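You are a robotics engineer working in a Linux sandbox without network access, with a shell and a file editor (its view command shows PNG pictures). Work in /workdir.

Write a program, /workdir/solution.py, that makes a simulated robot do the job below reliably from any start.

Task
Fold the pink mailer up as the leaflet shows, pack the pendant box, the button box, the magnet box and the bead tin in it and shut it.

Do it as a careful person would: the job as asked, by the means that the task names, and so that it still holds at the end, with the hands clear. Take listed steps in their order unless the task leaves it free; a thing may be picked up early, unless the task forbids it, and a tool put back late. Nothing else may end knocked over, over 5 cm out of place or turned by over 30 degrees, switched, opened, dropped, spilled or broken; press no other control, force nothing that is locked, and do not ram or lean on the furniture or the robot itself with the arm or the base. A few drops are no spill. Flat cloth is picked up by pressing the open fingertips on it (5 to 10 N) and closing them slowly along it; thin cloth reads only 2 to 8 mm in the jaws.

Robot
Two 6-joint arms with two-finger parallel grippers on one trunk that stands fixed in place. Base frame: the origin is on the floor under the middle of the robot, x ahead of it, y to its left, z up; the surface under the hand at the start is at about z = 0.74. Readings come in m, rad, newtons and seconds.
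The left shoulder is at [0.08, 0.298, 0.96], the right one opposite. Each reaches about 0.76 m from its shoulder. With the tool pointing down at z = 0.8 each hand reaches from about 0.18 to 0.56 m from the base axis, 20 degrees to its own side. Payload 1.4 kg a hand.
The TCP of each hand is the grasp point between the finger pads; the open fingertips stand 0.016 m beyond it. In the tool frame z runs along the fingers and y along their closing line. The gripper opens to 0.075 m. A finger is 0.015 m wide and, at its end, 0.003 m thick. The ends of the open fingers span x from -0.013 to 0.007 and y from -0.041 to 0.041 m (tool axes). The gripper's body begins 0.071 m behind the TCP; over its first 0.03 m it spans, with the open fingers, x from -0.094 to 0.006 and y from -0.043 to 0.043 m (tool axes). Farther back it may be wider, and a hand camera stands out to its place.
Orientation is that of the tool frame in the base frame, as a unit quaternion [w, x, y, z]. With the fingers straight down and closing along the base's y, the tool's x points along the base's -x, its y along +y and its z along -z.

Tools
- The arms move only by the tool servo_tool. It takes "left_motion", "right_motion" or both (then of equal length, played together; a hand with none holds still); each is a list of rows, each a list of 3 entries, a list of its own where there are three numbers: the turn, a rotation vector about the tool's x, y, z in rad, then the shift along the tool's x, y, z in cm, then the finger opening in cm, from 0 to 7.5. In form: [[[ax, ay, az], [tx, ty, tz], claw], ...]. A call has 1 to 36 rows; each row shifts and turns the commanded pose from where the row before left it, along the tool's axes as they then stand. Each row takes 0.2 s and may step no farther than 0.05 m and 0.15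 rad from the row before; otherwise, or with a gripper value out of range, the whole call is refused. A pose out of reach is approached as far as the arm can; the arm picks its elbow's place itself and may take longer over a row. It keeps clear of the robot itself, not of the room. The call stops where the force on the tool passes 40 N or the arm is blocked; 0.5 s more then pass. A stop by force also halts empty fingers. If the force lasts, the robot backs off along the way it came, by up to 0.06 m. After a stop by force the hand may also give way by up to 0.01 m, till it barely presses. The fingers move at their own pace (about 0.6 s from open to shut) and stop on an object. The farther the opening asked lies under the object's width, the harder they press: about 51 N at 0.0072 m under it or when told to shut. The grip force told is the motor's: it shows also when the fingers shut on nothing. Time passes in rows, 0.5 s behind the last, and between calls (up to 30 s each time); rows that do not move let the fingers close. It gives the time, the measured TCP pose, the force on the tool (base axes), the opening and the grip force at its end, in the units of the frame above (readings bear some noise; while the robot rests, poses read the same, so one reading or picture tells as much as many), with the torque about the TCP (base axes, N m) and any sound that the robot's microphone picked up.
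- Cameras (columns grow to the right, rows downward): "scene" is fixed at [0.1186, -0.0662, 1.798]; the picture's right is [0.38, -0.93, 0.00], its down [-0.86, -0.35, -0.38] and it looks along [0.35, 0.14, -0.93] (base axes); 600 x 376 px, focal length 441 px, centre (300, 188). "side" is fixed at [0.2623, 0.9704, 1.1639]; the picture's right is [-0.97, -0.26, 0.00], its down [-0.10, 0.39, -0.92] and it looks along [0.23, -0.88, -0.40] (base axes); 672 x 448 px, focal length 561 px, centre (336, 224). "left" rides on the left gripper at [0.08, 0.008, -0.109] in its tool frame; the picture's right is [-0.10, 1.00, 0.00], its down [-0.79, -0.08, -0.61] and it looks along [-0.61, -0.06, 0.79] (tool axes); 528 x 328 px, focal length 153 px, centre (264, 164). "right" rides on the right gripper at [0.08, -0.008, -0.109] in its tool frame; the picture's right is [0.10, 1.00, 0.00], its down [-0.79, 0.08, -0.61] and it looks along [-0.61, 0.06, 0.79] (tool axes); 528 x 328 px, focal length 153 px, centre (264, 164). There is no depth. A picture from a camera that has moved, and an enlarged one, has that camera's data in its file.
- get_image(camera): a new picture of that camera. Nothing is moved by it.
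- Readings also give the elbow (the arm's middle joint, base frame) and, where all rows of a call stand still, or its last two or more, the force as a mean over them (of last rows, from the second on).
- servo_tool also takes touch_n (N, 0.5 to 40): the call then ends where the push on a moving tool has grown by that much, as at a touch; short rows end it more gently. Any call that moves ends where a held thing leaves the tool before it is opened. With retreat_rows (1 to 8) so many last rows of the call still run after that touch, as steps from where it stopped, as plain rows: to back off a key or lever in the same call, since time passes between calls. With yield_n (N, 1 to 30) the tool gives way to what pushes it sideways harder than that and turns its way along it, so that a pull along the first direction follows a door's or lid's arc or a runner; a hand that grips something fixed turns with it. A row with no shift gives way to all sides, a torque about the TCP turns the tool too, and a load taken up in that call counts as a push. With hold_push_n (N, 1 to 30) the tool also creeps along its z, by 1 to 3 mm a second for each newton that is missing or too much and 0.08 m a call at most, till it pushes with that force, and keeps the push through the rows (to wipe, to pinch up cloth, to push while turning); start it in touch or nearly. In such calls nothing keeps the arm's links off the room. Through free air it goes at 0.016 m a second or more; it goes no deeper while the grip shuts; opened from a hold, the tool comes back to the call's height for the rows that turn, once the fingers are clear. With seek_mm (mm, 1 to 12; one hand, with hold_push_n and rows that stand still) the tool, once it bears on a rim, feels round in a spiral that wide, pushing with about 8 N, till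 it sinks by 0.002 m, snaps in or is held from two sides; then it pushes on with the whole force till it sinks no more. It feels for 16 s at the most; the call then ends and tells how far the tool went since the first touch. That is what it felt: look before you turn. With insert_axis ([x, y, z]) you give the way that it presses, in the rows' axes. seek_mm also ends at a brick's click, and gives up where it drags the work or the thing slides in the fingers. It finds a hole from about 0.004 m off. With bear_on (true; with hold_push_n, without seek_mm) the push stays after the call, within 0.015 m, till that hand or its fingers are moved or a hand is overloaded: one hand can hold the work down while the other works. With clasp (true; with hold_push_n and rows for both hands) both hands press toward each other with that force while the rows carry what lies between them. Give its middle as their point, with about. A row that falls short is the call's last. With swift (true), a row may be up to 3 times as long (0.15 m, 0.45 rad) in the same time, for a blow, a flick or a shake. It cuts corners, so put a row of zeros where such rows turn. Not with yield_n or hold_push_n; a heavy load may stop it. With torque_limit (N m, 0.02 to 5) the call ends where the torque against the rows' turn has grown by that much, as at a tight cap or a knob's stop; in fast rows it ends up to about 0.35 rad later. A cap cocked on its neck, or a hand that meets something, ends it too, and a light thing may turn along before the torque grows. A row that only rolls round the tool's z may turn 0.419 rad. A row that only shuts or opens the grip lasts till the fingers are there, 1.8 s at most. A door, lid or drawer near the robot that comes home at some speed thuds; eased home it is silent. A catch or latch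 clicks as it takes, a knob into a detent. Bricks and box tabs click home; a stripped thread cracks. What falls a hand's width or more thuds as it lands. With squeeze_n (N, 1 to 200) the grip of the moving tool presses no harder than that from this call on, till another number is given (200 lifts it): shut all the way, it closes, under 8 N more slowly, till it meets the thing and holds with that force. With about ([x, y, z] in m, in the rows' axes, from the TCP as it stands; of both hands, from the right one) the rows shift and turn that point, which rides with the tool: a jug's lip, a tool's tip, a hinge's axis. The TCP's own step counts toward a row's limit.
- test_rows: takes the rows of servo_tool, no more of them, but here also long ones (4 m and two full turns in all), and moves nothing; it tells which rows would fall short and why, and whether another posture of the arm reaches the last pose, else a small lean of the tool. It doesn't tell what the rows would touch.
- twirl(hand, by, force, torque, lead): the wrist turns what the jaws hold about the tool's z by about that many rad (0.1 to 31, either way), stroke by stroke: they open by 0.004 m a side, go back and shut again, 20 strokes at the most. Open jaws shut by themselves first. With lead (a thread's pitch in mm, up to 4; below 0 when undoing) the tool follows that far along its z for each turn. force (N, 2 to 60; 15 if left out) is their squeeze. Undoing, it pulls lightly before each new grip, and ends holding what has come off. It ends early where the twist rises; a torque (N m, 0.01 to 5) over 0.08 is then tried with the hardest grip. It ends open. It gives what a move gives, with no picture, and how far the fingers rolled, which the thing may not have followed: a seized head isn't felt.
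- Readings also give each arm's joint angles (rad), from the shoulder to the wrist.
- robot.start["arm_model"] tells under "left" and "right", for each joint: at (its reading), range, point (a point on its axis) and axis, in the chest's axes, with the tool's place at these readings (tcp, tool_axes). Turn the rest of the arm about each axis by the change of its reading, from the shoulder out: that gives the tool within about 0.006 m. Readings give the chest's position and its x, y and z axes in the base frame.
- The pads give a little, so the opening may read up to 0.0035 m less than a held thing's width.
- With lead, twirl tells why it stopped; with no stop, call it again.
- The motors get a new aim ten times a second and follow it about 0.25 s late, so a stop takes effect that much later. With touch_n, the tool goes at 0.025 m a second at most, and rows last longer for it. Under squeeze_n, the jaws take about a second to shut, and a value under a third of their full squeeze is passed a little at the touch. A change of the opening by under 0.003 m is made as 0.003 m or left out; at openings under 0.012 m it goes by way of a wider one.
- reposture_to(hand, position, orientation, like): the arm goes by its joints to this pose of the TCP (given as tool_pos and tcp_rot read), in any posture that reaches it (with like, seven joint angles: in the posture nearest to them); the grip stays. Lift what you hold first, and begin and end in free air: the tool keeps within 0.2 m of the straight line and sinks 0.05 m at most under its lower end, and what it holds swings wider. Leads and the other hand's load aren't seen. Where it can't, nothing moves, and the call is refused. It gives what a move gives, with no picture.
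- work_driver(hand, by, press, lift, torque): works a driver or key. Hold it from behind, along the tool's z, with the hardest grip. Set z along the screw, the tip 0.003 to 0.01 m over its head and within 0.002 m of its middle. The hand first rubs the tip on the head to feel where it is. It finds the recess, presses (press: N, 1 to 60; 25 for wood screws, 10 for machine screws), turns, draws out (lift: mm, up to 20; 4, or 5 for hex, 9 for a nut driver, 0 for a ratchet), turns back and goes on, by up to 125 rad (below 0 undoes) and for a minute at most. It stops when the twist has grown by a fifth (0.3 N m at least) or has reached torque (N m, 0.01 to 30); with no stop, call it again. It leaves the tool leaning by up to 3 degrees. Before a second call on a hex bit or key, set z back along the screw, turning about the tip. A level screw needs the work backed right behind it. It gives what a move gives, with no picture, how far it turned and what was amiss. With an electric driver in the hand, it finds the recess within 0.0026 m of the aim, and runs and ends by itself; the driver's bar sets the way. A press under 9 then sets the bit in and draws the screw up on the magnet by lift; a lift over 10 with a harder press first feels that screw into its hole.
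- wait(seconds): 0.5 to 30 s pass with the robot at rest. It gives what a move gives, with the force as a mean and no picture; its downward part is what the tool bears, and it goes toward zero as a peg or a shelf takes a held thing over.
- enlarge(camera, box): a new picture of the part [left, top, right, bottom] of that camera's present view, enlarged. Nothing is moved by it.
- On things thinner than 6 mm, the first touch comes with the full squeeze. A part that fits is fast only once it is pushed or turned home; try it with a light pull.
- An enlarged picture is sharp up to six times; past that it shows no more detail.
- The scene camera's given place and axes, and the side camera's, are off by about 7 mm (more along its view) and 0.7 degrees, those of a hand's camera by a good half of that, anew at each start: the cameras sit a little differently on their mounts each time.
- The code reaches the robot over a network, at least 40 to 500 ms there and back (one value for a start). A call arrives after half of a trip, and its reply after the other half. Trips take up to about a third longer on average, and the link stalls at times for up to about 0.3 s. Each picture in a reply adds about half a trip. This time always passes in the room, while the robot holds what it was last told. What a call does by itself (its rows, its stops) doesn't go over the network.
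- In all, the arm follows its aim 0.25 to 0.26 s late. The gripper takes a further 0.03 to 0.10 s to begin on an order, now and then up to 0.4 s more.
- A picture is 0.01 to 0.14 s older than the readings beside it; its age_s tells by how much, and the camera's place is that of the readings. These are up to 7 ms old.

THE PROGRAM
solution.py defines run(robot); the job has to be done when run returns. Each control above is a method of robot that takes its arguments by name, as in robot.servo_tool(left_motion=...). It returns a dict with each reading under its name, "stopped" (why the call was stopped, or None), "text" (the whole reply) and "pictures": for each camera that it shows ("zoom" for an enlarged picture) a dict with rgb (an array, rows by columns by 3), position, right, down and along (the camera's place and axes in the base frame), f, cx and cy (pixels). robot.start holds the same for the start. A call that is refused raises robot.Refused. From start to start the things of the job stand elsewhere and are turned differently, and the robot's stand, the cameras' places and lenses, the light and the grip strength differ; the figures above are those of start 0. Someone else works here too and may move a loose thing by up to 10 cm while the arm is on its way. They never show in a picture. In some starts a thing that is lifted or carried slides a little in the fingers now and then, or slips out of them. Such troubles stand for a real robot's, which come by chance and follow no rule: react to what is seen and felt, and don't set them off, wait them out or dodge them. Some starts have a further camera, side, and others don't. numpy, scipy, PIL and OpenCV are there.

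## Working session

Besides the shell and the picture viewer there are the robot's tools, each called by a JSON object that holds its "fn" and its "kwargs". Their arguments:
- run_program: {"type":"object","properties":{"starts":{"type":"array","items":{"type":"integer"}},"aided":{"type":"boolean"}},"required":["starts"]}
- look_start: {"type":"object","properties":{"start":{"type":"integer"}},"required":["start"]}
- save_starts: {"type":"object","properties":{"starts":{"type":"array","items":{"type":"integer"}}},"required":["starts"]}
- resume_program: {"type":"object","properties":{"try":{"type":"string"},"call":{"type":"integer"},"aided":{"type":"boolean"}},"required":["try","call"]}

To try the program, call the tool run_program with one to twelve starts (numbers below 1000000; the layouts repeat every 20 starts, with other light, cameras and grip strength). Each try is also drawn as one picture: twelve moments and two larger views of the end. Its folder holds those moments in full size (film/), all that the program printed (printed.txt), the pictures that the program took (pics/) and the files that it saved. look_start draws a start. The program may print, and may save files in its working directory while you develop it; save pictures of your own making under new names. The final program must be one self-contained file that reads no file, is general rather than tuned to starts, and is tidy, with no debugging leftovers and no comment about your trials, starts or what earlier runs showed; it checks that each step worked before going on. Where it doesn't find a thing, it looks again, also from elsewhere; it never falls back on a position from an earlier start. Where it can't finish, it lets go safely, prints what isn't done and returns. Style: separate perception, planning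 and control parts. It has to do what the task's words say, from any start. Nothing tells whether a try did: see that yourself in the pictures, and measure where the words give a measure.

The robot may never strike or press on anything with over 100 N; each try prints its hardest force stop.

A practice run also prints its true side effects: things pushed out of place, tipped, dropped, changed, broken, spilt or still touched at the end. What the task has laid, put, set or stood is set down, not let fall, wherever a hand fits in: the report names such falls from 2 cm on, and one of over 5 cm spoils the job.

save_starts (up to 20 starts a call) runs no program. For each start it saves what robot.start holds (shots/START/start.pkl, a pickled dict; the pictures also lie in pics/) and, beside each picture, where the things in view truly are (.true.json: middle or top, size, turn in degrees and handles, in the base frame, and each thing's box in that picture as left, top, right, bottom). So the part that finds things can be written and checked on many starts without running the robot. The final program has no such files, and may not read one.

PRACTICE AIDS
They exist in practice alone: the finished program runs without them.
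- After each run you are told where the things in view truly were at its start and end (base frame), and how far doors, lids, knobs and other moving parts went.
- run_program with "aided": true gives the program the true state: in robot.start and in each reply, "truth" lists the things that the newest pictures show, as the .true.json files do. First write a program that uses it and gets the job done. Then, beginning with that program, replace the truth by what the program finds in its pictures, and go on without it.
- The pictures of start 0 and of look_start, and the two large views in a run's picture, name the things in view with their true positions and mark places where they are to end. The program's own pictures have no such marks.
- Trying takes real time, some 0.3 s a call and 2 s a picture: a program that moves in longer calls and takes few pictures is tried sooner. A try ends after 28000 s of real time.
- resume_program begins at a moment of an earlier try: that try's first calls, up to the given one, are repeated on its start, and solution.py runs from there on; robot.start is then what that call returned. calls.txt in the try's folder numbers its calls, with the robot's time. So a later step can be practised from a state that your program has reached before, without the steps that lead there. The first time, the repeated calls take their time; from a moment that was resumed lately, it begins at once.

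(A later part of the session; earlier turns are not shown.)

{"fn": "run_program", "kwargs": {"starts": [2,3,6,10,11,16], "aided": true}}

```text
start 2: the program ran to its end; ended at 846 s after 529 calls; force stops 0; side effects: none; picture: runs/060_start2/film.png
truly, at the start (base frame, m): pink mailer middle [0.497, -0.066, 0.741], turned -36.0 degrees; pendant box middle [0.348, 0.298, 0.748], turned 89.0 degrees; pink mailer inside top [0.499, -0.063, 0.743], turned -36.0 degrees; button box middle [0.456, 0.28, 0.748], turned -98.0 degrees; magnet box middle [0.321, -0.323, 0.748], turned 168.0 degrees; bead tin middle [0.549, -0.307, 0.748], turned -94.0 degrees; pink mailer left inner wall middle [0.331, 0.054, 0.741], turned to 0.0 degrees (shut 90.0, open 0.0); pink mailer left wall top middle [0.364, 0.03, 0.741], turned to 0.0 degrees (shut 90.0, open 0.0); pink mailer left front ear middle [0.362, -0.077, 0.741], turned to -0.0 degrees (shut 90.0, open 0.0); pink mailer left outer wall middle [0.398, 0.006, 0.741], turned to -0.0 degrees (shut 90.0, open 0.0); pink mailer front wall middle [0.444, -0.139, 0.741], turned to -0.0 degrees (shut 90.0, open 0.0); pink mailer left back ear middle [0.466, 0.066, 0.741], turned to 0.0 degrees (shut 90.0, open 0.0); pink mailer right front ear middle [0.528, -0.198, 0.741], turned to -0.0 degrees (shut 90.0, open 0.0); pink mailer left lid wing middle [0.52, 0.136, 0.741], turned to 0.0 degrees (shut 90.0, open 0.0); pink mailer back wall middle [0.55, 0.007, 0.741], turned to -0.0 degrees (shut 90.0, open 0.0); pink mailer right outer wall middle [0.596, -0.138, 0.741], turned to -0.0 degrees (shut 90.0, open 0.0)
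truly, at the end (base frame, m): pink mailer middle [0.414, 0.002, 0.741], turned -89.0 degrees; pendant box middle [0.415, 0.001, 0.751], turned 91.0 degrees; pink mailer inside top [0.418, 0.002, 0.743], turned -89.0 degrees; button box middle [0.414, 0.002, 0.766], turned -89.0 degrees; magnet box middle [0.416, -0.002, 0.782], turned -179.0 degrees; bead tin middle [0.416, -0.003, 0.797], turned -92.0 degrees; pink mailer left wall top middle [0.413, 0.082, 0.819], turned to 89.1 degrees (shut 90.0, open 0.0); pink mailer right wall top middle [0.415, -0.079, 0.818], turned to 90.6 degrees (shut 90.0, open 0.0); pink mailer right front ear middle [0.386, -0.079, 0.778], turned to 89.5 degrees (shut 90.0, open 0.0); pink mailer left lid wing middle [0.486, 0.084, 0.869], turned to 69.8 degrees (shut 90.0, open 0.0); pink mailer right outer wall middle [0.415, -0.082, 0.78], turned to 89.6 degrees (shut 90.0, open 0.0); pink mailer left front ear middle [0.384, 0.081, 0.778], turned to 89.5 degrees (shut 90.0, open 0.0); pink mailer left outer wall middle [0.413, 0.085, 0.78], turned to 89.6 degrees (shut 90.0, open 0.0); pink mailer right inner wall middle [0.415, -0.075, 0.781], turned to 88.9 degrees (shut 90.0, open 0.0); pink mailer left inner wall middle [0.413, 0.078, 0.781], turned to 90.3 degrees (shut 90.0, open 0.0); pink mailer left back ear middle [0.456, 0.082, 0.784], turned to 89.5 degrees (shut 90.0, open 0.0)
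truly, parts that move: pink mailer left inner wall turns from 90 (shut) to 0 (open) degrees: 0 at the start, -7 to 122.8 on the way, 90.3 at the end; pink mailer left wall top turns from 90 (shut) to 0 (open) degrees: 0 at the start, -4.5 to 91.3 on the way, 89.1 at the end; pink mailer left front ear turns from 90 (shut) to 0 (open) degrees: -0 at the start, -28.2 to 153 on the way, 89.5 at the end; pink mailer left outer wall turns from 90 (shut) to 0 (open) degrees: -0 at the start, -1.4 to 90.4 on the way, 89.6 at the end; pink mailer front wall turns from 90 (shut) to 0 (open) degrees: -0 at the start, -0.5 to 148.9 on the way, 90.2 at the end; pink mailer left back ear turns from 90 (shut) to 0 (open) degrees: 0 at the start, -73.3 to 164.8 on the way, 89.5 at the end; pink mailer right front ear turns from 90 (shut) to 0 (open) degrees: -0 at the start, -28.8 to 152 on the way, 89.5 at the end; pink mailer left lid wing turns from 90 (shut) to 0 (open) degrees: 0 at the start, 0 to 131.5 on the way, 69.8 at the end
Drawing back: a move was stopped: hand out of reach, approached as far as the arm can: row 7 (row 7: the arm would meet the other arm; short by 0.012 m and 0.052 rad)
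Drawing back: the right hand has no hold of the card
Drawing back: the right hand has no hold of the card

start 3: the program ran to its end; ended at 715 s after 438 calls; force stops 5, the hardest at 43 N; side effects: none; picture: runs/060_start3/film.png
truly, at the start (base frame, m): pink mailer middle [0.353, -0.019, 0.741], turned -69.0 degrees; pendant box middle [0.447, 0.404, 0.748], turned -177.0 degrees; pink mailer inside top [0.356, -0.017, 0.743], turned -69.0 degrees; button box middle [0.418, 0.262, 0.748], turned -9.0 degrees; magnet box middle [0.533, -0.173, 0.748], turned -53.0 degrees; bead tin middle [0.32, -0.257, 0.748], turned -112.0 degrees; pink mailer left wall top middle [0.295, 0.135, 0.741], turned to 0.0 degrees (shut 90.0, open 0.0); pink mailer left outer wall middle [0.31, 0.096, 0.741], turned to -0.0 degrees (shut 90.0, open 0.0); pink mailer left inner wall middle [0.28, 0.173, 0.741], turned to 0.0 degrees (shut 90.0, open 0.0); pink mailer left back ear middle [0.399, 0.109, 0.741], turned to 0.0 degrees (shut 90.0, open 0.0); pink mailer left front ear middle [0.234, 0.047, 0.741], turned to -0.0 degrees (shut 90.0, open 0.0); pink mailer right front ear middle [0.306, -0.146, 0.741], turned to -0.0 degrees (shut 90.0, open 0.0); pink mailer right outer wall middle [0.395, -0.133, 0.741], turned to -0.0 degrees (shut 90.0, open 0.0); pink mailer front wall middle [0.269, -0.05, 0.741], turned to -0.0 degrees (shut 90.0, open 0.0); pink mailer back wall middle [0.437, 0.013, 0.741], turned to -0.0 degrees (shut 90.0, open 0.0); pink mailer right wall top middle [0.41, -0.172, 0.741], turned to 0.0 degrees (shut 90.0, open 0.0)
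truly, at the end (base frame, m): pink mailer middle [0.447, 0.008, 0.741], turned -87.0 degrees; pendant box middle [0.447, 0.404, 0.748], turned -177.0 degrees; pink mailer inside top [0.451, 0.008, 0.743], turned -87.0 degrees; button box middle [0.343, 0.381, 0.748], turned 12.0 degrees; magnet box middle [0.434, -0.379, 0.748], turned -80.0 degrees; bead tin middle [0.329, -0.379, 0.748], turned -138.0 degrees; pink mailer left wall top middle [0.44, 0.139, 0.805], turned to 40.5 degrees (shut 90.0, open 0.0); pink mailer right inner wall middle [0.458, -0.19, 0.763], turned to 33.3 degrees (shut 90.0, open 0.0); pink mailer left inner wall middle [0.442, 0.103, 0.819], turned to 70.9 degrees (shut 90.0, open 0.0); pink mailer left lid wing middle [0.503, 0.104, 0.868], turned to 41.6 degrees (shut 90.0, open 0.0); pink mailer left outer wall middle [0.441, 0.115, 0.772], turned to 50.9 degrees (shut 90.0, open 0.0); pink mailer right front ear middle [0.395, -0.098, 0.778], turned to -1.8 degrees (shut 90.0, open 0.0); pink mailer right wall top middle [0.456, -0.156, 0.742], turned to 0.7 degrees (shut 90.0, open 0.0); pink mailer left front ear middle [0.409, 0.087, 0.781], turned to 87.6 degrees (shut 90.0, open 0.0); pink mailer right lid wing middle [0.532, -0.088, 0.864], turned to -0.3 degrees (shut 90.0, open 0.0); pink mailer right outer wall middle [0.454, -0.114, 0.741], turned to -0.0 degrees (shut 90.0, open 0.0)
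truly, parts that move: pink mailer left wall top turns from 90 (shut) to 0 (open) degrees: 0 at the start, -1.5 to 73.5 on the way, 40.5 at the end; pink mailer left outer wall turns from 90 (shut) to 0 (open) degrees: -0 at the start, -0.7 to 90.4 on the way, 50.9 at the end; pink mailer left inner wall turns from 90 (shut) to 0 (open) degrees: 0 at the start, 0 to 131.1 on the way, 70.9 at the end; pink mailer left back ear turns from 90 (shut) to 0 (open) degrees: 0 at the start, -67.9 to 171.3 on the way, 87.2 at the end; pink mailer left front ear turns from 90 (shut) to 0 (open) degrees: -0 at the start, -27.9 to 154.6 on the way, 87.6 at the end; pink mailer right front ear turns from 90 (shut) to 0 (open) degrees: -0 at the start, -28.4 to 44.7 on the way, -1.8 at the end; pink mailer right outer wall turns from 90 (shut) to 0 (open) degrees: -0 at the start, -0.7 to 11.3 on the way, -0 at the end; pink mailer front wall turns from 90 (shut) to 0 (open) degrees: -0 at the start, -0 to 148.8 on the way, 81.9 at the end
Drawing back: the tab of the left wall did not click home
Drawing back: the tab of the left wall did not click home
Drawing back: the tab of the left wall did not click home

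start 6: the program ran to its end; ended at 1073 s after 511 calls; force stops 0; side effects: none; picture: runs/060_start6/film.png
truly, at the start (base frame, m): pink mailer middle [0.338, -0.009, 0.741], turned -88.0 degrees; pendant box middle [0.331, 0.31, 0.748], turned -82.0 degrees; pink mailer inside top [0.342, -0.008, 0.743], turned -88.0 degrees; button box middle [0.439, 0.269, 0.748], turned 50.0 degrees; magnet box middle [0.295, -0.321, 0.748], turned 90.0 degrees; bead tin middle [0.217, -0.218, 0.748], turned -86.0 degrees; pink mailer right wall top middle [0.345, -0.172, 0.741], turned to 0.0 degrees (shut 90.0, open 0.0); pink mailer right inner wall middle [0.347, -0.213, 0.741], turned to 0.0 degrees (shut 90.0, open 0.0); pink mailer left outer wall middle [0.332, 0.113, 0.741], turned to -0.0 degrees (shut 90.0, open 0.0); pink mailer left wall top middle [0.33, 0.155, 0.741], turned to 0.0 degrees (shut 90.0, open 0.0); pink mailer right outer wall middle [0.343, -0.13, 0.741], turned to -0.0 degrees (shut 90.0, open 0.0); pink mailer left front ear middle [0.245, 0.09, 0.741], turned to -0.0 degrees (shut 90.0, open 0.0); pink mailer left inner wall middle [0.329, 0.196, 0.741], turned to 0.0 degrees (shut 90.0, open 0.0); pink mailer right back ear middle [0.431, -0.107, 0.741], turned to 0.0 degrees (shut 90.0, open 0.0); pink mailer left back ear middle [0.422, 0.098, 0.741], turned to 0.0 degrees (shut 90.0, open 0.0); pink mailer right front ear middle [0.254, -0.115, 0.741], turned to -0.0 degrees (shut 90.0, open 0.0)
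truly, at the end (base frame, m): pink mailer middle [0.417, 0.003, 0.741], turned -89.0 degrees; pendant box middle [0.414, 0.005, 0.751], turned -89.0 degrees; pink mailer inside top [0.421, 0.003, 0.743], turned -89.0 degrees; button box middle [0.411, 0.005, 0.766], turned 2.0 degrees; magnet box middle [0.416, -0.002, 0.782], turned 92.0 degrees; bead tin middle [0.414, -0.002, 0.797], turned -113.0 degrees; pink mailer left wall top middle [0.415, 0.083, 0.819], turned to 85.6 degrees (shut 90.0, open 0.0); pink mailer right wall top middle [0.419, -0.077, 0.819], turned to 88.7 degrees (shut 90.0, open 0.0); pink mailer right front ear middle [0.39, -0.078, 0.779], turned to 89.5 degrees (shut 90.0, open 0.0); pink mailer left front ear middle [0.386, 0.082, 0.779], turned to 89.5 degrees (shut 90.0, open 0.0); pink mailer left outer wall middle [0.415, 0.086, 0.78], turned to 89.7 degrees (shut 90.0, open 0.0); pink mailer right outer wall middle [0.419, -0.081, 0.78], turned to 89.7 degrees (shut 90.0, open 0.0); pink mailer left inner wall middle [0.415, 0.079, 0.781], turned to 93.8 degrees (shut 90.0, open 0.0); pink mailer right inner wall middle [0.419, -0.073, 0.781], turned to 90.8 degrees (shut 90.0, open 0.0); pink mailer left lid wing middle [0.418, 0.072, 0.788], turned to 95.2 degrees (shut 90.0, open 0.0); pink mailer right lid wing middle [0.421, -0.067, 0.788], turned to 94.9 degrees (shut 90.0, open 0.0)
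truly, parts that move: pink mailer right wall top turns from 90 (shut) to 0 (open) degrees: 0 at the start, 0 to 91.1 on the way, 88.7 at the end; pink mailer right inner wall turns from 90 (shut) to 0 (open) degrees: 0 at the start, 0 to 136 on the way, 90.8 at the end; pink mailer left outer wall turns from 90 (shut) to 0 (open) degrees: -0 at the start, -0.1 to 90.4 on the way, 89.7 at the end; pink mailer left wall top turns from 90 (shut) to 0 (open) degrees: 0 at the start, -0.1 to 89.3 on the way, 85.6 at the end; pink mailer right outer wall turns from 90 (shut) to 0 (open) degrees: -0 at the start, -0.6 to 90.4 on the way, 89.7 at the end; pink mailer left front ear turns from 90 (shut) to 0 (open) degrees: -0 at the start, -51.3 to 156.1 on the way, 89.5 at the end; pink mailer left inner wall turns from 90 (shut) to 0 (open) degrees: 0 at the start, 0 to 130.2 on the way, 93.8 at the end; pink mailer right back ear turns from 90 (shut) to 0 (open) degrees: 0 at the start, -13.2 to 160.2 on the way, 89.5 at the end

start 10: the program ran to its end; ended at 860 s after 532 calls; force stops 0; side effects: none; picture: runs/060_start10/film.png
truly, at the start (base frame, m): pink mailer middle [0.457, -0.012, 0.741], turned -69.0 degrees; pendant box middle [0.395, 0.279, 0.748], turned -52.0 degrees; pink mailer inside top [0.461, -0.011, 0.743], turned -69.0 degrees; button box middle [0.541, 0.277, 0.748], turned -139.0 degrees; magnet box middle [0.673, -0.22, 0.748], turned -70.0 degrees; bead tin middle [0.489, -0.35, 0.748], turned -11.0 degrees; pink mailer right front ear middle [0.411, -0.14, 0.741], turned to -0.0 degrees (shut 90.0, open 0.0); pink mailer front wall middle [0.373, -0.044, 0.741], turned to -0.0 degrees (shut 90.0, open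 0.0); pink mailer right outer wall middle [0.5, -0.127, 0.741], turned to -0.0 degrees (shut 90.0, open 0.0); pink mailer right wall top middle [0.515, -0.166, 0.741], turned to 0.0 degrees (shut 90.0, open 0.0); pink mailer right inner wall middle [0.53, -0.204, 0.741], turned to 0.0 degrees (shut 90.0, open 0.0); pink mailer left front ear middle [0.338, 0.053, 0.741], turned to -0.0 degrees (shut 90.0, open 0.0); pink mailer right back ear middle [0.576, -0.077, 0.741], turned to 0.0 degrees (shut 90.0, open 0.0); pink mailer back wall middle [0.542, 0.019, 0.741], turned to -0.0 degrees (shut 90.0, open 0.0); pink mailer left outer wall middle [0.414, 0.102, 0.741], turned to -0.0 degrees (shut 90.0, open 0.0); pink mailer left wall top middle [0.399, 0.141, 0.741], turned to 0.0 degrees (shut 90.0, open 0.0)
truly, at the end (base frame, m): pink mailer middle [0.403, 0.004, 0.741], turned -91.0 degrees; pendant box middle [0.4, 0.009, 0.751], turned -1.0 degrees; pink mailer inside top [0.407, 0.004, 0.743], turned -91.0 degrees; button box middle [0.399, 0.008, 0.766], turned 178.0 degrees; magnet box middle [0.403, 0.004, 0.782], turned -91.0 degrees; bead tin middle [0.398, 0.001, 0.797], turned -6.0 degrees; pink mailer left wall top middle [0.405, 0.084, 0.819], turned to 87.7 degrees (shut 90.0, open 0.0); pink mailer right wall top middle [0.401, -0.076, 0.819], turned to 89.6 degrees (shut 90.0, open 0.0); pink mailer left front ear middle [0.376, 0.085, 0.779], turned to 89.5 degrees (shut 90.0, open 0.0); pink mailer left outer wall middle [0.405, 0.088, 0.78], turned to 89.7 degrees (shut 90.0, open 0.0); pink mailer left inner wall middle [0.405, 0.08, 0.781], turned to 91.8 degrees (shut 90.0, open 0.0); pink mailer right front ear middle [0.372, -0.075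, 0.779], turned to 89.5 degrees (shut 90.0, open 0.0); pink mailer left lid wing middle [0.408, 0.075, 0.788], turned to 92.1 degrees (shut 90.0, open 0.0); pink mailer right outer wall middle [0.401, -0.079, 0.78], turned to 89.7 degrees (shut 90.0, open 0.0); pink mailer right inner wall middle [0.402, -0.072, 0.781], turned to 89.9 degrees (shut 90.0, open 0.0); pink mailer left back ear middle [0.433, 0.084, 0.778], turned to 89.5 degrees (shut 90.0, open 0.0)
truly, parts that move: pink mailer right front ear turns from 90 (shut) to 0 (open) degrees: -0 at the start, -26.5 to 159.1 on the way, 89.5 at the end; pink mailer front wall turns from 90 (shut) to 0 (open) degrees: -0 at the start, -0.5 to 147.7 on the way, 89.3 at the end; pink mailer right outer wall turns from 90 (shut) to 0 (open) degrees: -0 at the start, -0.8 to 90.4 on the way, 89.7 at the end; pink mailer right wall top turns from 90 (shut) to 0 (open) degrees: 0 at the start, -0.7 to 90.9 on the way, 89.6 at the end; pink mailer right inner wall turns from 90 (shut) to 0 (open) degrees: 0 at the start, -0.1 to 138.7 on the way, 89.9 at the end; pink mailer left front ear turns from 90 (shut) to 0 (open) degrees: -0 at the start, -26.1 to 157.4 on the way, 89.5 at the end; pink mailer right back ear turns from 90 (shut) to 0 (open) degrees: 0 at the start, -68.9 to 163.6 on the way, 89.5 at the end; pink mailer back wall turns from 90 (shut) to 0 (open) degrees: -0 at the start, -0.6 to 159.8 on the way, 89.3 at the end

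start 11: the program ran to its end; ended at 921 s after 528 calls; force stops 0; side effects: none; picture: runs/060_start11/film.png
truly, at the start (base frame, m): pink mailer middle [0.252, 0.054, 0.741], turned -68.0 degrees; pendant box middle [0.299, 0.359, 0.748], turned -22.0 degrees; pink mailer inside top [0.255, 0.056, 0.743], turned -68.0 degrees; button box middle [0.454, 0.33, 0.748], turned 1.0 degrees; magnet box middle [0.379, -0.221, 0.748], turned 41.0 degrees; bead tin middle [0.541, -0.109, 0.748], turned -10.0 degrees; pink mailer left lid wing middle [0.379, 0.213, 0.741], turned to 0.0 degrees (shut 90.0, open 0.0); pink mailer left back ear middle [0.296, 0.183, 0.741], turned to 0.0 degrees (shut 90.0, open 0.0); pink mailer right outer wall middle [0.297, -0.059, 0.741], turned to -0.0 degrees (shut 90.0, open 0.0); pink mailer right front ear middle [0.207, -0.074, 0.741], turned to -0.0 degrees (shut 90.0, open 0.0); pink mailer right wall top middle [0.312, -0.098, 0.741], turned to 0.0 degrees (shut 90.0, open 0.0); pink mailer left wall top middle [0.191, 0.207, 0.741], turned to 0.0 degrees (shut 90.0, open 0.0); pink mailer right back ear middle [0.372, -0.008, 0.741], turned to 0.0 degrees (shut 90.0, open 0.0); pink mailer left inner wall middle [0.176, 0.244, 0.741], turned to 0.0 degrees (shut 90.0, open 0.0); pink mailer right inner wall middle [0.327, -0.136, 0.741], turned to 0.0 degrees (shut 90.0, open 0.0); pink mailer front wall middle [0.168, 0.021, 0.741], turned to -0.0 degrees (shut 90.0, open 0.0)
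truly, at the end (base frame, m): pink mailer middle [0.397, 0.002, 0.741], turned -90.0 degrees; pendant box middle [0.394, 0.004, 0.751], turned 0.0 degrees; pink mailer inside top [0.401, 0.002, 0.743], turned -90.0 degrees; button box middle [0.394, 0.005, 0.766], turned 1.0 degrees; magnet box middle [0.395, 0.0, 0.782], turned -1.0 degrees; bead tin middle [0.395, -0.001, 0.797], turned -33.0 degrees; pink mailer left wall top middle [0.397, 0.083, 0.819], turned to 89.7 degrees (shut 90.0, open 0.0); pink mailer right wall top middle [0.397, -0.078, 0.819], turned to 89.9 degrees (shut 90.0, open 0.0); pink mailer left front ear middle [0.368, 0.082, 0.779], turned to 89.5 degrees (shut 90.0, open 0.0); pink mailer right front ear middle [0.368, -0.078, 0.779], turned to 89.5 degrees (shut 90.0, open 0.0); pink mailer left outer wall middle [0.397, 0.086, 0.78], turned to 89.7 degrees (shut 90.0, open 0.0); pink mailer right outer wall middle [0.397, -0.081, 0.78], turned to 89.7 degrees (shut 90.0, open 0.0); pink mailer left inner wall middle [0.397, 0.079, 0.781], turned to 89.7 degrees (shut 90.0, open 0.0); pink mailer right inner wall middle [0.397, -0.074, 0.781], turned to 89.6 degrees (shut 90.0, open 0.0); pink mailer left lid wing middle [0.4, 0.073, 0.788], turned to 92.1 degrees (shut 90.0, open 0.0); pink mailer right lid wing middle [0.4, -0.067, 0.788], turned to 94.4 degrees (shut 90.0, open 0.0)
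truly, parts that move: pink mailer left lid wing turns from 90 (shut) to 0 (open) degrees: 0 at the start, 0 to 160.6 on the way, 92.1 at the end; pink mailer left back ear turns from 90 (shut) to 0 (open) degrees: 0 at the start, -69.6 to 168.4 on the way, 89.7 at the end; pink mailer right outer wall turns from 90 (shut) to 0 (open) degrees: -0 at the start, -0.6 to 90.4 on the way, 89.7 at the end; pink mailer right front ear turns from 90 (shut) to 0 (open) degrees: -0 at the start, -25.3 to 155 on the way, 89.5 at the end; pink mailer right wall top turns from 90 (shut) to 0 (open) degrees: 0 at the start, -0.3 to 91.2 on the way, 89.9 at the end; pink mailer left wall top turns from 90 (shut) to 0 (open) degrees: 0 at the start, -1 to 93.2 on the way, 89.7 at the end; pink mailer right back ear turns from 90 (shut) to 0 (open) degrees: 0 at the start, -69.6 to 160.3 on the way, 89.5 at the end; pink mailer left inner wall turns from 90 (shut) to 0 (open) degrees: 0 at the start, 0 to 133.5 on the way, 89.7 at the end

start 16: the program ran to its end; ended at 962 s after 502 calls; force stops 0; side effects: none; picture: runs/060_start16/film.png
truly, at the start (base frame, m): pink mailer middle [0.384, 0.004, 0.741], turned -94.0 degrees; pendant box middle [0.564, 0.199, 0.748], turned 64.0 degrees; pink mailer inside top [0.388, 0.003, 0.743], turned -94.0 degrees; button box middle [0.535, 0.317, 0.748], turned 130.0 degrees; magnet box middle [0.49, -0.245, 0.748], turned 169.0 degrees; bead tin middle [0.35, -0.351, 0.748], turned 58.0 degrees; pink mailer left inner wall middle [0.396, 0.208, 0.741], turned to 0.0 degrees (shut 90.0, open 0.0); pink mailer left wall top middle [0.394, 0.167, 0.741], turned to 0.0 degrees (shut 90.0, open 0.0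); pink mailer right inner wall middle [0.371, -0.201, 0.741], turned to 0.0 degrees (shut 90.0, open 0.0); pink mailer left front ear middle [0.302, 0.112, 0.741], turned to -0.0 degrees (shut 90.0, open 0.0); pink mailer left outer wall middle [0.391, 0.125, 0.741], turned to -0.0 degrees (shut 90.0, open 0.0); pink mailer right wall top middle [0.374, -0.16, 0.741], turned to 0.0 degrees (shut 90.0, open 0.0)
truly, at the end (base frame, m): pink mailer middle [0.401, 0.002, 0.741], turned -91.0 degrees; pendant box middle [0.398, 0.005, 0.751], turned 90.0 degrees; pink mailer inside top [0.405, 0.002, 0.743], turned -91.0 degrees; button box middle [0.394, 0.006, 0.766], turned -180.0 degrees; magnet box middle [0.397, 0.001, 0.782], turned 178.0 degrees; bead tin middle [0.398, 0.001, 0.797], turned 67.0 degrees; pink mailer left wall top middle [0.402, 0.082, 0.819], turned to 87.3 degrees (shut 90.0, open 0.0); pink mailer right wall top middle [0.4, -0.078, 0.819], turned to 89.9 degrees (shut 90.0, open 0.0); pink mailer left front ear middle [0.373, 0.082, 0.779], turned to 89.5 degrees (shut 90.0, open 0.0); pink mailer right front ear middle [0.371, -0.078, 0.779], turned to 89.5 degrees (shut 90.0, open 0.0); pink mailer left outer wall middle [0.402, 0.086, 0.78], turned to 89.7 degrees (shut 90.0, open 0.0); pink mailer right outer wall middle [0.4, -0.081, 0.78], turned to 89.7 degrees (shut 90.0, open 0.0); pink mailer left inner wall middle [0.402, 0.078, 0.781], turned to 92.2 degrees (shut 90.0, open 0.0); pink mailer right inner wall middle [0.4, -0.074, 0.781], turned to 89.5 degrees (shut 90.0, open 0.0); pink mailer left lid wing middle [0.405, 0.071, 0.788], turned to 95.8 degrees (shut 90.0, open 0.0); pink mailer right lid wing middle [0.403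, -0.068, 0.788], turned to 94.3 degrees (shut 90.0, open 0.0)
truly, parts that move: pink mailer left inner wall turns from 90 (shut) to 0 (open) degrees: 0 at the start, 0 to 134.8 on the way, 92.2 at the end; pink mailer left wall top turns from 90 (shut) to 0 (open) degrees: 0 at the start, 0 to 91 on the way, 87.3 at the end; pink mailer right inner wall turns from 90 (shut) to 0 (open) degrees: 0 at the start, 0 to 137.4 on the way, 89.5 at the end; pink mailer left front ear turns from 90 (shut) to 0 (open) degrees: -0 at the start, -24.1 to 158 on the way, 89.5 at the end; pink mailer left outer wall turns from 90 (shut) to 0 (open) degrees: -0 at the start, -0.4 to 90.4 on the way, 89.7 at the end; pink mailer right wall top turns from 90 (shut) to 0 (open) degrees: 0 at the start, 0 to 91 on the way, 89.9 at the end; pink mailer right outer wall turns from 90 (shut) to 0 (open) degrees: -0 at the start, -0.5 to 90.4 on the way, 89.7 at the end; pink mailer right front ear turns from 90 (shut) to 0 (open) degrees: -0 at the start, -24.6 to 160.1 on the way, 89.5 at the end
```

```bash
cd /workdir; for s in 2 3 6 10 11 16; do echo "## $s"; grep "checkpoint" runs/060_start$s/log.txt | sed 's/== checkpoint //; s/ call.*//; s/^[a-z]*-//' | tr '\n' ' '; echo; grep "FAILURE\|PRINT" runs/060_start$s/log.txt | cut -c1-200; tail -2 runs/060_start$s/log.txt | head -1 | cut -c1-200; done; sed -n '/checkpoint flaps /,$p' runs/060_start2/log.txt | cut -c1-190
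```

```text
## 2
cal clear walls creaseside94 creasewall138 raiseback160 creasewall180 creaseside200 raisefront217 lears startbackear233 startbackear248 foldear256 foldear265 foldear274 lside rightbackwall282 creaseouter288 creaseouter298 lockside309 rears startbackear333 foldear349 foldear358 foldear366 rside creaseouter375 lockside385 pack flaps foldwing497 foldwing507 foldwing519 
PRINT Drawing back: a move was stopped: hand out of reach, approached as far as the arm can: row 7 (row 7: the arm would meet the other arm; short by 0.012 m and 0.052 rad)
PRINT Drawing back: the right hand has no hold of the card
PRINT Drawing back: the right hand has no hold of the card
FAILURE Failure('a move was stopped: stopped in row 10 (right hand): the arm was blocked; the commanded pose is now the measured one') [('bend_flaps', 1925), ('achieve', 1262), ('look', 1247), ('move'
   [528] stopped in row 10 (right hand): the arm was blocked; the commanded pose is now the measured one
## 3
cal clear walls creaseside66 creasewall96 raiseback118 creasewall138 creaseside158 raisefront175 lears startbackear191 startbackear206 foldear214 foldear222 foldear230 lside rightbackwall237 creaseouter243 lockside253 rightbackwall298 rightbackwall309 rightbackwall315 lockside321 rightbackwall365 rightbackwall376 rightbackwall386 lockside392 
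PRINT Drawing back: the tab of the left wall did not click home
PRINT Drawing back: the tab of the left wall did not click home
PRINT Drawing back: the tab of the left wall did not click home
FAILURE Failure('could not lock the left wall') [('stages', 2096), ('<lambda>', 1980), ('build_side', 1843)]
   see 437 (455,5,-87.4) sc 0.77 miss [-0.9 -0.6] 0.4 BW=78/71 LFE=93/88 LBE=92/87 LO=53/51 LT=25/40 LI=86/71
## 6
cal clear walls creaseside89 creasewall119 raiseback141 creasewall160 creaseside179 raisefront196 lears startbackear212 foldear226 foldear235 lside rightbackwall243 rightbackwall249 rightbackwall255 creaseouter261 lockside271 rears startbackear303 foldear318 foldear327 rside creaseouter339 lockside349 pack flaps foldwing459 foldwing469 foldtuck481 shut shutlid492 end 
   see 510 (419,1,-88.9) sc 0.92 miss [-0.1  0.1] 0.3 LID=90/92 LT=90/86
## 10
cal clear walls creaseside77 creasewall120 raiseback142 creasewall162 creaseside182 raisefront199 lears startbackear215 foldear228 foldear236 lside rightbackwall249 creaseouter255 lockside265 rears startbackear303 foldear319 foldear328 rside creaseouter336 lockside346 pack flaps foldwing480 foldwing490 foldtuck502 shut shutlid513 end 
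   see 531 (416,3,-91.8) sc 0.91 miss [ 1. -2.] 0.5 LID=92/92
## 11
cal clear walls creaseside78 creasewall120 raiseback142 creasewall162 creaseside182 raisefront199 lears startbackear215 foldear229 foldear238 foldear247 lside rightbackwall256 creaseouter262 lockside272 rears startbackear311 foldear325 foldear333 rside creaseouter342 lockside352 pack flaps foldwing476 foldwing486 foldtuck498 shut shutlid509 end 
   see 527 (407,-0,-90.3) sc 0.89 miss [ 1.  -0.7] 0.1 LID=91/92
## 16
cal clear walls creaseside73 creasewall111 raiseback133 creasewall153 creaseside173 raisefront190 lears startbackear206 foldear220 foldear229 lside rightbackwall238 creaseouter244 creaseouter264 lockside279 rears startbackear299 foldear314 foldear323 rside creaseouter331 lockside341 pack flaps foldwing449 foldwing459 foldtuck471 shut shutlid483 end 
   see 501 (409,0,-90.5) sc 0.87 miss [ 1.2 -1.1] -0.6 LID=87/92
== checkpoint flaps call 493 t778
   see 497 (412,4,-89.1) sc 0.79 miss [-0.9 -1.5] -0.7 
== checkpoint flaps-foldwing497 call 497 t780
499 t787 gripped |l -43,128,211 lag 3,0,-5 F 0,2,2 w2 |box -1,-2,2 -1 t0 | TK=4 LID=1
501 t794 wing 90 |r 77,53,139 lag -3,0,4 F 1,2,-1 w50 |l -43,125,211 lag 3,3,-5 F -1,1,1 w2 |box -1,-6,2 -1 t0 | RW=85
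502 t796 wing 163 |r 30,83,128 lag -1,0,3 F 2,6,0 w16 |l -44,125,211 lag 4,2,-5 F -1,1,0 w2 |box -3,-4,2 +0 t0 | RW=162
503 t801 dwelt |r 30,91,125 lag -1,0,3 F 0,3,0 w16 |box -3,-4,2 +0 t0 | 
   see 507 (411,4,-88.8) sc 0.82 miss [-1.4 -1.6] -1.0 RW=94/94
== checkpoint flaps-foldwing507 call 507 t805
509 t812 gripped |r 38,117,210 lag 2,3,-1 F 0,2,1 |box -1,-2,2 -1 t0 | RW=94
PRINT Drawing back: the right hand has no hold of the card
   see 519 (412,3,-88.6) sc 0.50 miss [-1.6 -2.4] -0.2 LW=70/70
== checkpoint flaps-foldwing519 call 519 t822
521 t836 gripped |r 40,125,204 lag 0,3,2 F 0,2,-1 |box -2,-2,1 -0 t0 | TK=0 LID=-2
PRINT Drawing back: the right hand has no hold of the card
   [528] stopped in row 10 (right hand): the arm was blocked; the commanded pose is now the measured one
FAILURE Failure('a move was stopped: stopped in row 10 (right hand): the arm was blocked; the commanded pose is now the measured one') [('bend_flaps', 1925), ('achieve', 1262), ('look', 1247
```

View /workdir/runs/060_start11/film.png

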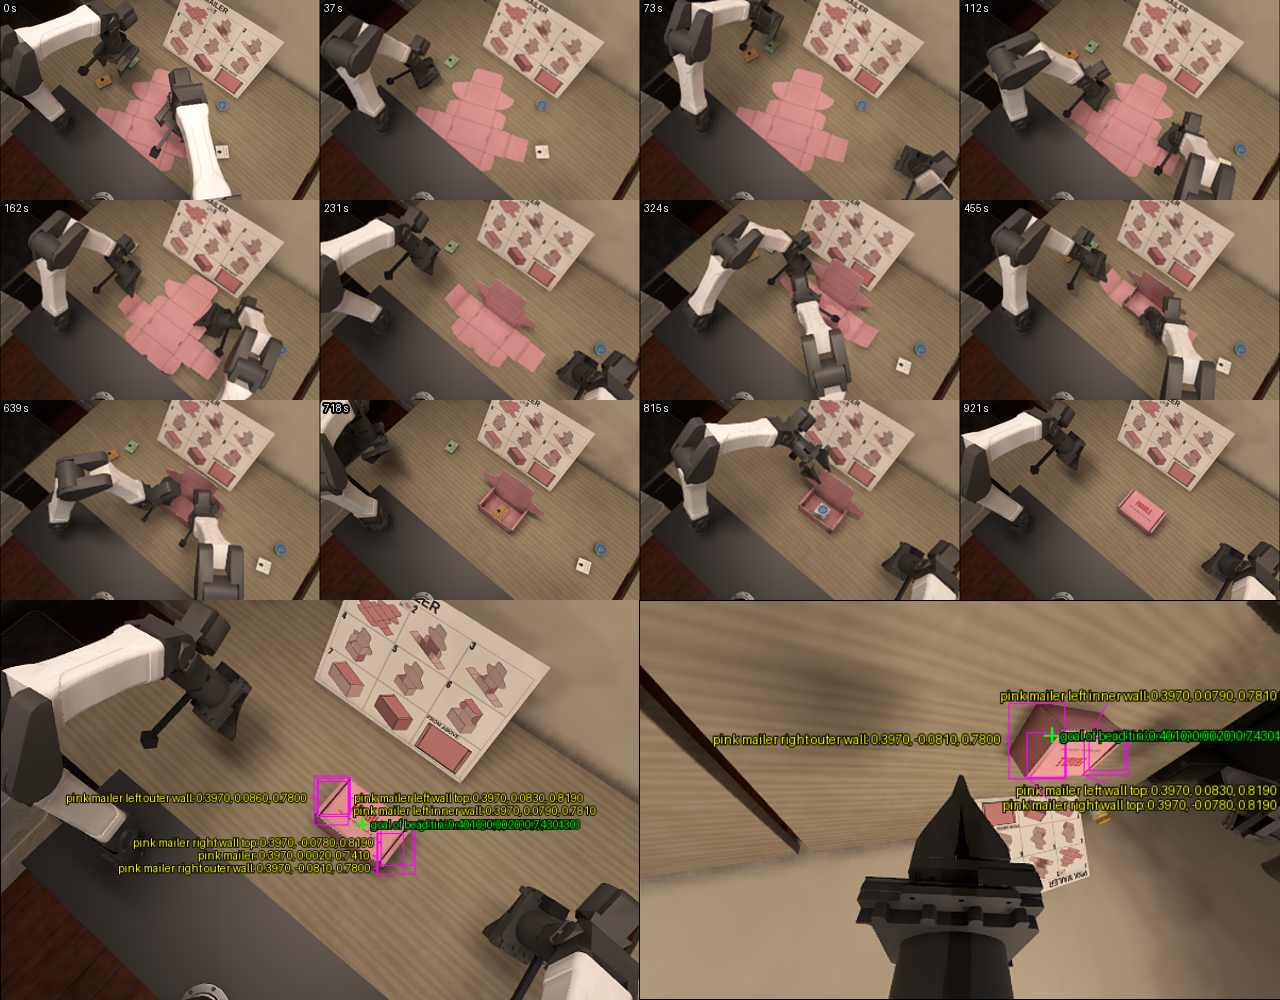

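```bash
cd /workdir && sed -n '/checkpoint lears /,/checkpoint pack /p' runs/060_start2/log.txt | sed 's/== checkpoint/==/; s/hand out of reach, approached as far as the arm can/OOR/' | cut -c1-190; tail -22 runs/060_start2/calls.txt | cut -c1-150
```

```text
== lears call 233 t319
== lears-startbackear233 call 233 t319
235 t327 gripped |r 65,-52,43 lag -3,-1,2 F 0,1,1 w2 | RFE=-6 FW=88 RO=0 RT=1 LFE=-12
   see 239 (439,2,-89.5) sc 0.86 miss [-0.7 -1.1] -0.3 
241 t336 pushed to 105 |l -85,36,23 lag 13,-18,1 F -7,5,-1 |box 1,-12,3 -0 t1 | LBE=36 LO=-1 FW=90 LT=1 LI=51 LW=18 BW=96
244 t340 dwelt |l -83,37,23 lag 18,-32,-2 F -7,7,0 |r 65,-57,42 lag -3,4,2 F 4,-1,9 w2 |box 1,-7,3 -0 t2 | LBE=51 FW=91 LW=7 BW=93
   see 248 (424,3,-89.2) sc 0.71 miss [ 2.6 -1.4] -0.6 LBE=17/17
== lears-startbackear248 call 248 t344
250 t357 pushed to 105 |l -77,19,16 lag 4,-4,0 F -2,2,-1 |box 2,-1,2 -1 t0 | LBE=93 FW=89 LI=44 BW=90
252 t361 dwelt |l -77,15,13 lag 4,-4,0 F -1,0,1 |r 66,-52,42 lag -1,3,3 F 1,-1,7 w2 |box 2,-1,2 -2 t0 | 
   see 256 (425,0,-89.7) sc 0.75 miss [-0.9 -0.5] -1.1 LBE=52/50
== lears-foldear256 call 256 t364
258 t377 pushed to 162 |l -48,45,19 lag 3,-1,1 F -1,-3,0 |box -1,5,2 -1 t0 | LBE=154 BW=80 LO=0 LT=-1
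261 t383 dwelt |l -48,34,14 lag 4,-1,0 F 0,0,1 |r 63,-51,42 lag -1,-2,2 F -1,0,3 w2 |box -1,1,2 -1 t0 | LBE=147
   see 265 (432,1,-90.4) sc 0.82 miss [-0.1 -1.2] -0.3 LBE=86/85
== lears-foldear265 call 265 t388
267 t401 pushed to 168 |l -49,48,22 lag 5,1,0 F -2,-3,2 |box 1,2,2 -1 t0 | LBE=165 FW=87
270 t407 dwelt |l -47,43,16 lag 4,-1,-1 F -1,-1,0 |r 64,-53,42 lag 0,-4,3 F 1,1,2 w2 |box 1,0,2 -1 t0 | LBE=161
   see 274 (435,1,-90.6) sc 0.83 miss [-0.3 -1. ] -0.2 LBE=96/94
== lears-foldear274 call 274 t412
276 t420 pushed to 148 |l -56,-31,23 lag 6,-5,-2 F -2,-2,1 |box 1,2,1 -1 t0 | LFE=153 RFE=-4 LBE=94 RBE=-37
278 t425 dwelt |l -51,-29,20 lag 4,-6,-2 F -2,0,0 |r 64,-54,42 lag 0,-5,2 F 1,2,2 w2 |box 1,-1,1 -1 t0 | LFE=150
   see 282 (436,1,-90.7) sc 0.83 miss [-0.3 -0.3] -1.1 LFE=89/86
== lside call 282 t430
== lside-rightbackwall282 call 282 t430
284 t437 leant |l -114,53,136 lag 2,-3,-2 F 0,3,-1 | LW=9 BW=90
   see 288 (435,1,-90.4) sc 0.80 miss [-0.4 -1.1] -0.3 BW=90/90 LI=37/42
== lside-creaseouter288 call 288 t441
290 t448 gripped |l -208,-10,38 lag 3,-2,-1 F -1,-1,0 w2 | LI=41
292 t454 outer creased |l -100,-7,138 lag 14,-4,-6 F -3,-2,1 |r 61,-49,44 lag -2,-8,2 F 1,3,2 w2 |box -3,5,4 -0 t1 | LI=33 LW=68 LFE=86 LO=69
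295 t458 let go |l -177,-17,188 lag 2,-5,1 F 1,1,-1 w36 | LI=41 RBE=-30 BW=77 LW=36
   see 298 (435,2,-90.1) sc 0.51 miss [-0.1  1.2] -0.7 BASE=12/0 FW=104/87 BW=87/77 LFE=15/86 LO=27/35 LT=7/-1 LI=108/41 RI=25/37
== lside-creaseouter298 call 298 t459
   [299] left OOR: row 7 (row 7: the arm would meet the other arm; short by 0.012 m and 0.052 rad) / the left forearm leant on something, up to 6 N
PRINT Drawing back: a move was stopped: OOR: row 7 (row 7: the arm would meet the other arm; short by 0.012 m and 0.052 rad)
   [300] the left forearm leant on something, up to 7 N
   [301] left OOR: row 2 (row 2: the arm would meet the other arm; short by 0.008 m and 0.0 rad) / the left forearm leant on something, up to 22 N
   [302] left OOR: row 1 (row 1: the arm would meet the other arm; short by 0.011 m and 0.017 rad) / the left forearm leant on something, up to 12 N
   [303] right OOR: row 1 (row 1: the arm would meet the other arm; short by 0.004 m and 0.017 rad) / the left forearm leant on something, up to 4 N
   [304] the right forearm leant on something, up to 6 N
   [305] right OOR: row 4 (row 4: the arm would meet the other arm; short by 0.008 m and 0.0 rad)
   see 309 (435,2,-90.3) sc 0.75 miss [-0.4 -0.3] -0.4 LO=34/34 LT=7/-1 LI=34/41
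== lside-lockside309 call 309 t482
311 t510 gripped |r 61,-53,48 lag 1,0,-3 F 0,1,2 w2 | 
   see 314 (434,2,-89.9) sc 0.78 miss [-0.2 -0.2] -0.8 LT=7/-1 LI=34/41
316 t515 scoop |l -121,-4,37 lag -4,-6,1 F -2,1,-1 w62 |r 58,-52,48 lag -2,1,-2 F 4,-1,2 w2 |box -1,0,3 -1 t1 | LT=-4 LO=88 LFE=89 LI=-7 FW=89 LW=68
317 t518 scooped |l -77,8,61 lag 4,-3,3 F -5,1,1 w67 |r 59,-50,49 lag -10,1,1 F 3,0,3 w2 |box 1,6,4 -3 t2 | LT=41 LI=49 LO=90 LFE=93 LW=108 RO=2
319 t521 rolled |l -69,19,30 lag -7,-6,-5 F -1,-1,3 w16 |r 60,-52,48 lag -4,-7,-2 F 2,1,2 w2 |box 3,4,2 -3 t0 | LI=122 LFE=90 LBE=90 LT=51 FW=86 BW=70 LW=117
322 t524 closed |l -73,21,23 lag -9,-8,-5 F -1,-1,2 w10 |r 60,-52,48 lag -4,-7,-2 F 2,-1,2 w2 |box 3,4,1 -3 t0 | LT=57 LW=120
323 t525 press 2 |l -76,22,19 lag -8,-11,-12 F -1,-4,18 w10 |box 3,4,1 -3 t0 | LI=112 LT=68
   [324] heard: click
324 t526 press 8 |l -76,22,17 lag -12,-18,-16 F -1,-6,20 w10 |box 3,4,2 -3 t0 | LI=99 LT=81
326 t531 pressed home |l -77,19,12 lag -19,-31,-23 F 0,-2,28 w12 |box 3,4,2 -3 t0 | LI=89 LT=90 LW=117
328 t534 eased |l -76,18,23 lag -4,-5,-1 F 0,0,-1 w16 |box 1,2,3 -3 t1 | LW=119
   see 333 (440,1,-91.1) sc 0.75 miss [-3.5 -1.5] 0.3 
== rears call 333 t538
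== rears-startbackear333 call 333 t538
335 t548 gripped |l -78,16,40 lag -2,-4,-2 F 0,0,0 w9 |box -3,-2,4 -1 t2 | FW=89 BW=69 LW=70
   see 340 (438,-1,-91.7) sc 0.80 miss [-2. -1.] -0.1 RBE=-29/-24
342 t560 pushed to 105 |r 75,24,29 lag -3,-1,1 F 2,2,-2 |box -4,-5,3 -1 t0 | RBE=92 RO=0
345 t565 dwelt |r 76,24,28 lag -1,-3,0 F 0,0,2 |l -78,16,37 lag -1,0,1 F -1,-1,0 w9 |box -2,-3,3 -1 t1 | RBE=94
   see 349 (433,1,-92.6) sc 0.79 miss [-1.8 -0.9] -0.1 RBE=53/52
== rears-foldear349 call 349 t568
351 t576 pushed to 162 |r 47,45,22 lag -1,3,2 F 1,-2,1 |box -2,0,3 +1 t1 | RBE=152
354 t582 dwelt |r 48,41,19 lag 0,2,0 F 0,0,1 |l -78,17,38 lag -2,-1,0 F 0,0,0 w9 |box -2,0,3 +1 t1 | RBE=149
   see 358 (435,1,-92.0) sc 0.78 miss [-1.3 -1.7] 0.2 RBE=88/87
== rears-foldear358 call 358 t587
360 t594 pushed to 168 |r 44,46,20 lag 1,5,2 F 2,-3,1 |box -3,0,4 +0 t1 | RBE=158
362 t600 dwelt |r 47,46,19 lag 0,3,1 F 0,-1,2 |l -77,17,39 lag -2,-2,-1 F 0,1,0 w9 |box -2,0,4 +0 t1 | 
   see 366 (436,0,-91.7) sc 0.79 miss [-1.7 -1.7] -0.1 RBE=93/93
== rears-foldear366 call 366 t605
368 t612 pushed to 148 |r 51,-33,22 lag -1,-4,-2 F 2,0,0 |box -4,-4,3 -1 t1 | RFE=152 FW=90 RBE=92
371 t618 dwelt |r 53,-29,20 lag 1,-4,-1 F 0,1,0 |l -76,16,37 lag -2,0,1 F 0,0,0 w9 |box -1,-4,2 -1 t1 | RFE=150
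   see 375 (433,1,-92.5) sc 0.77 miss [-1. -1.] -0.3 RFE=88/87
== rside call 375 t623
== rside-creaseouter375 call 375 t623
377 t628 gripped |r 203,-11,36 lag 2,-1,-1 F 1,0,0 w2 |box -2,-1,3 -0 t1 | 
379 t635 outer creased |r 93,-10,134 lag -7,0,-2 F 3,-1,2 w2 |l -76,20,37 lag 2,-2,2 F 0,0,-1 w9 |box -1,2,2 -0 t0 | RI=27
382 t639 let go |r 172,-21,189 lag -1,-1,-2 F 0,0,-1 w36 | RI=30 LID=-2
   see 385 (434,1,-92.1) sc 0.75 miss [-0.6 -0.8] -0.7 RO=38/0 RT=7/-0 RI=21/30
== rside-lockside385 call 385 t641
387 t646 scoop |r 122,-11,42 lag 2,0,-3 F 2,1,1 w62 |l -73,20,38 lag 0,-2,1 F -1,-1,0 w9 |box 2,0,4 -1 t0 | RO=82 RFE=89 RI=40
388 t648 scooped |r 81,4,61 lag -8,1,3 F 4,-2,2 w68 |l -72,21,40 lag 9,-2,3 F -5,-1,0 w9 |box 2,3,6 +0 t1 | RI=80 RT=12 RO=90
390 t651 rolled |r 72,18,32 lag 4,-3,-7 F 1,-2,6 w16 |l -77,19,37 lag 2,-2,2 F 0,1,-1 w9 |box -2,3,3 +1 t1 | RI=125 RT=46 RBE=90
   [391] stopped in row 1 (right hand): the held thing left the tool; the commanded pose is now the measured one
394 t655 closed |r 77,17,22 lag 5,-4,-4 F 0,-2,0 w10 |l -77,17,37 lag 2,-1,2 F 0,0,0 w9 |box -1,1,2 +1 t0 | RI=122 RT=58
395 t656 press 2 |r 78,17,18 lag 6,-6,-11 F -2,-2,20 w9 |box -1,0,2 +1 t0 | RI=118 RT=62
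396 t657 press 8 |r 78,17,17 lag 9,-13,-15 F -1,-1,22 w10 |box -1,0,2 +1 t0 | RI=109 RT=71
   [397] heard: click
397 t658 press 14 |r 79,17,15 lag 12,-19,-18 F -1,-4,26 w10 |box -1,0,2 +1 t0 | RI=96 RT=84
399 t663 pressed home |r 80,14,10 lag 16,-26,-20 F -4,0,27 w12 |box 0,0,2 +1 t1 | RI=88 RT=91
401 t666 eased |r 81,13,20 lag -1,0,2 F 0,-1,-1 w16 |box 1,0,3 +1 t0 | 
   see 406 (435,1,-90.6) sc 0.79 miss [-0.5 -0.9] -0.1 
== pack call 406 t670
508 810.6 s servo_tool
509 811.8 s servo_tool
510 813.3 s servo_tool
511 814.5 s servo_tool
512 815.9 s servo_tool
513 817.1 s servo_tool
514 818.3 s servo_tool
515 819.7 s servo_tool
516 822.2 s servo_tool
517 822.3 s enlarge
518 822.4 s enlarge
519 822.5 s enlarge
520 835.4 s servo_tool
521 836.5 s servo_tool
522 837.3 s servo_tool
523 838.4 s servo_tool
524 839.8 s servo_tool
525 840.6 s servo_tool
526 841.7 s servo_tool
527 843.1 s servo_tool
528 846.1 s servo_tool
529 846.2 s enlarge
```

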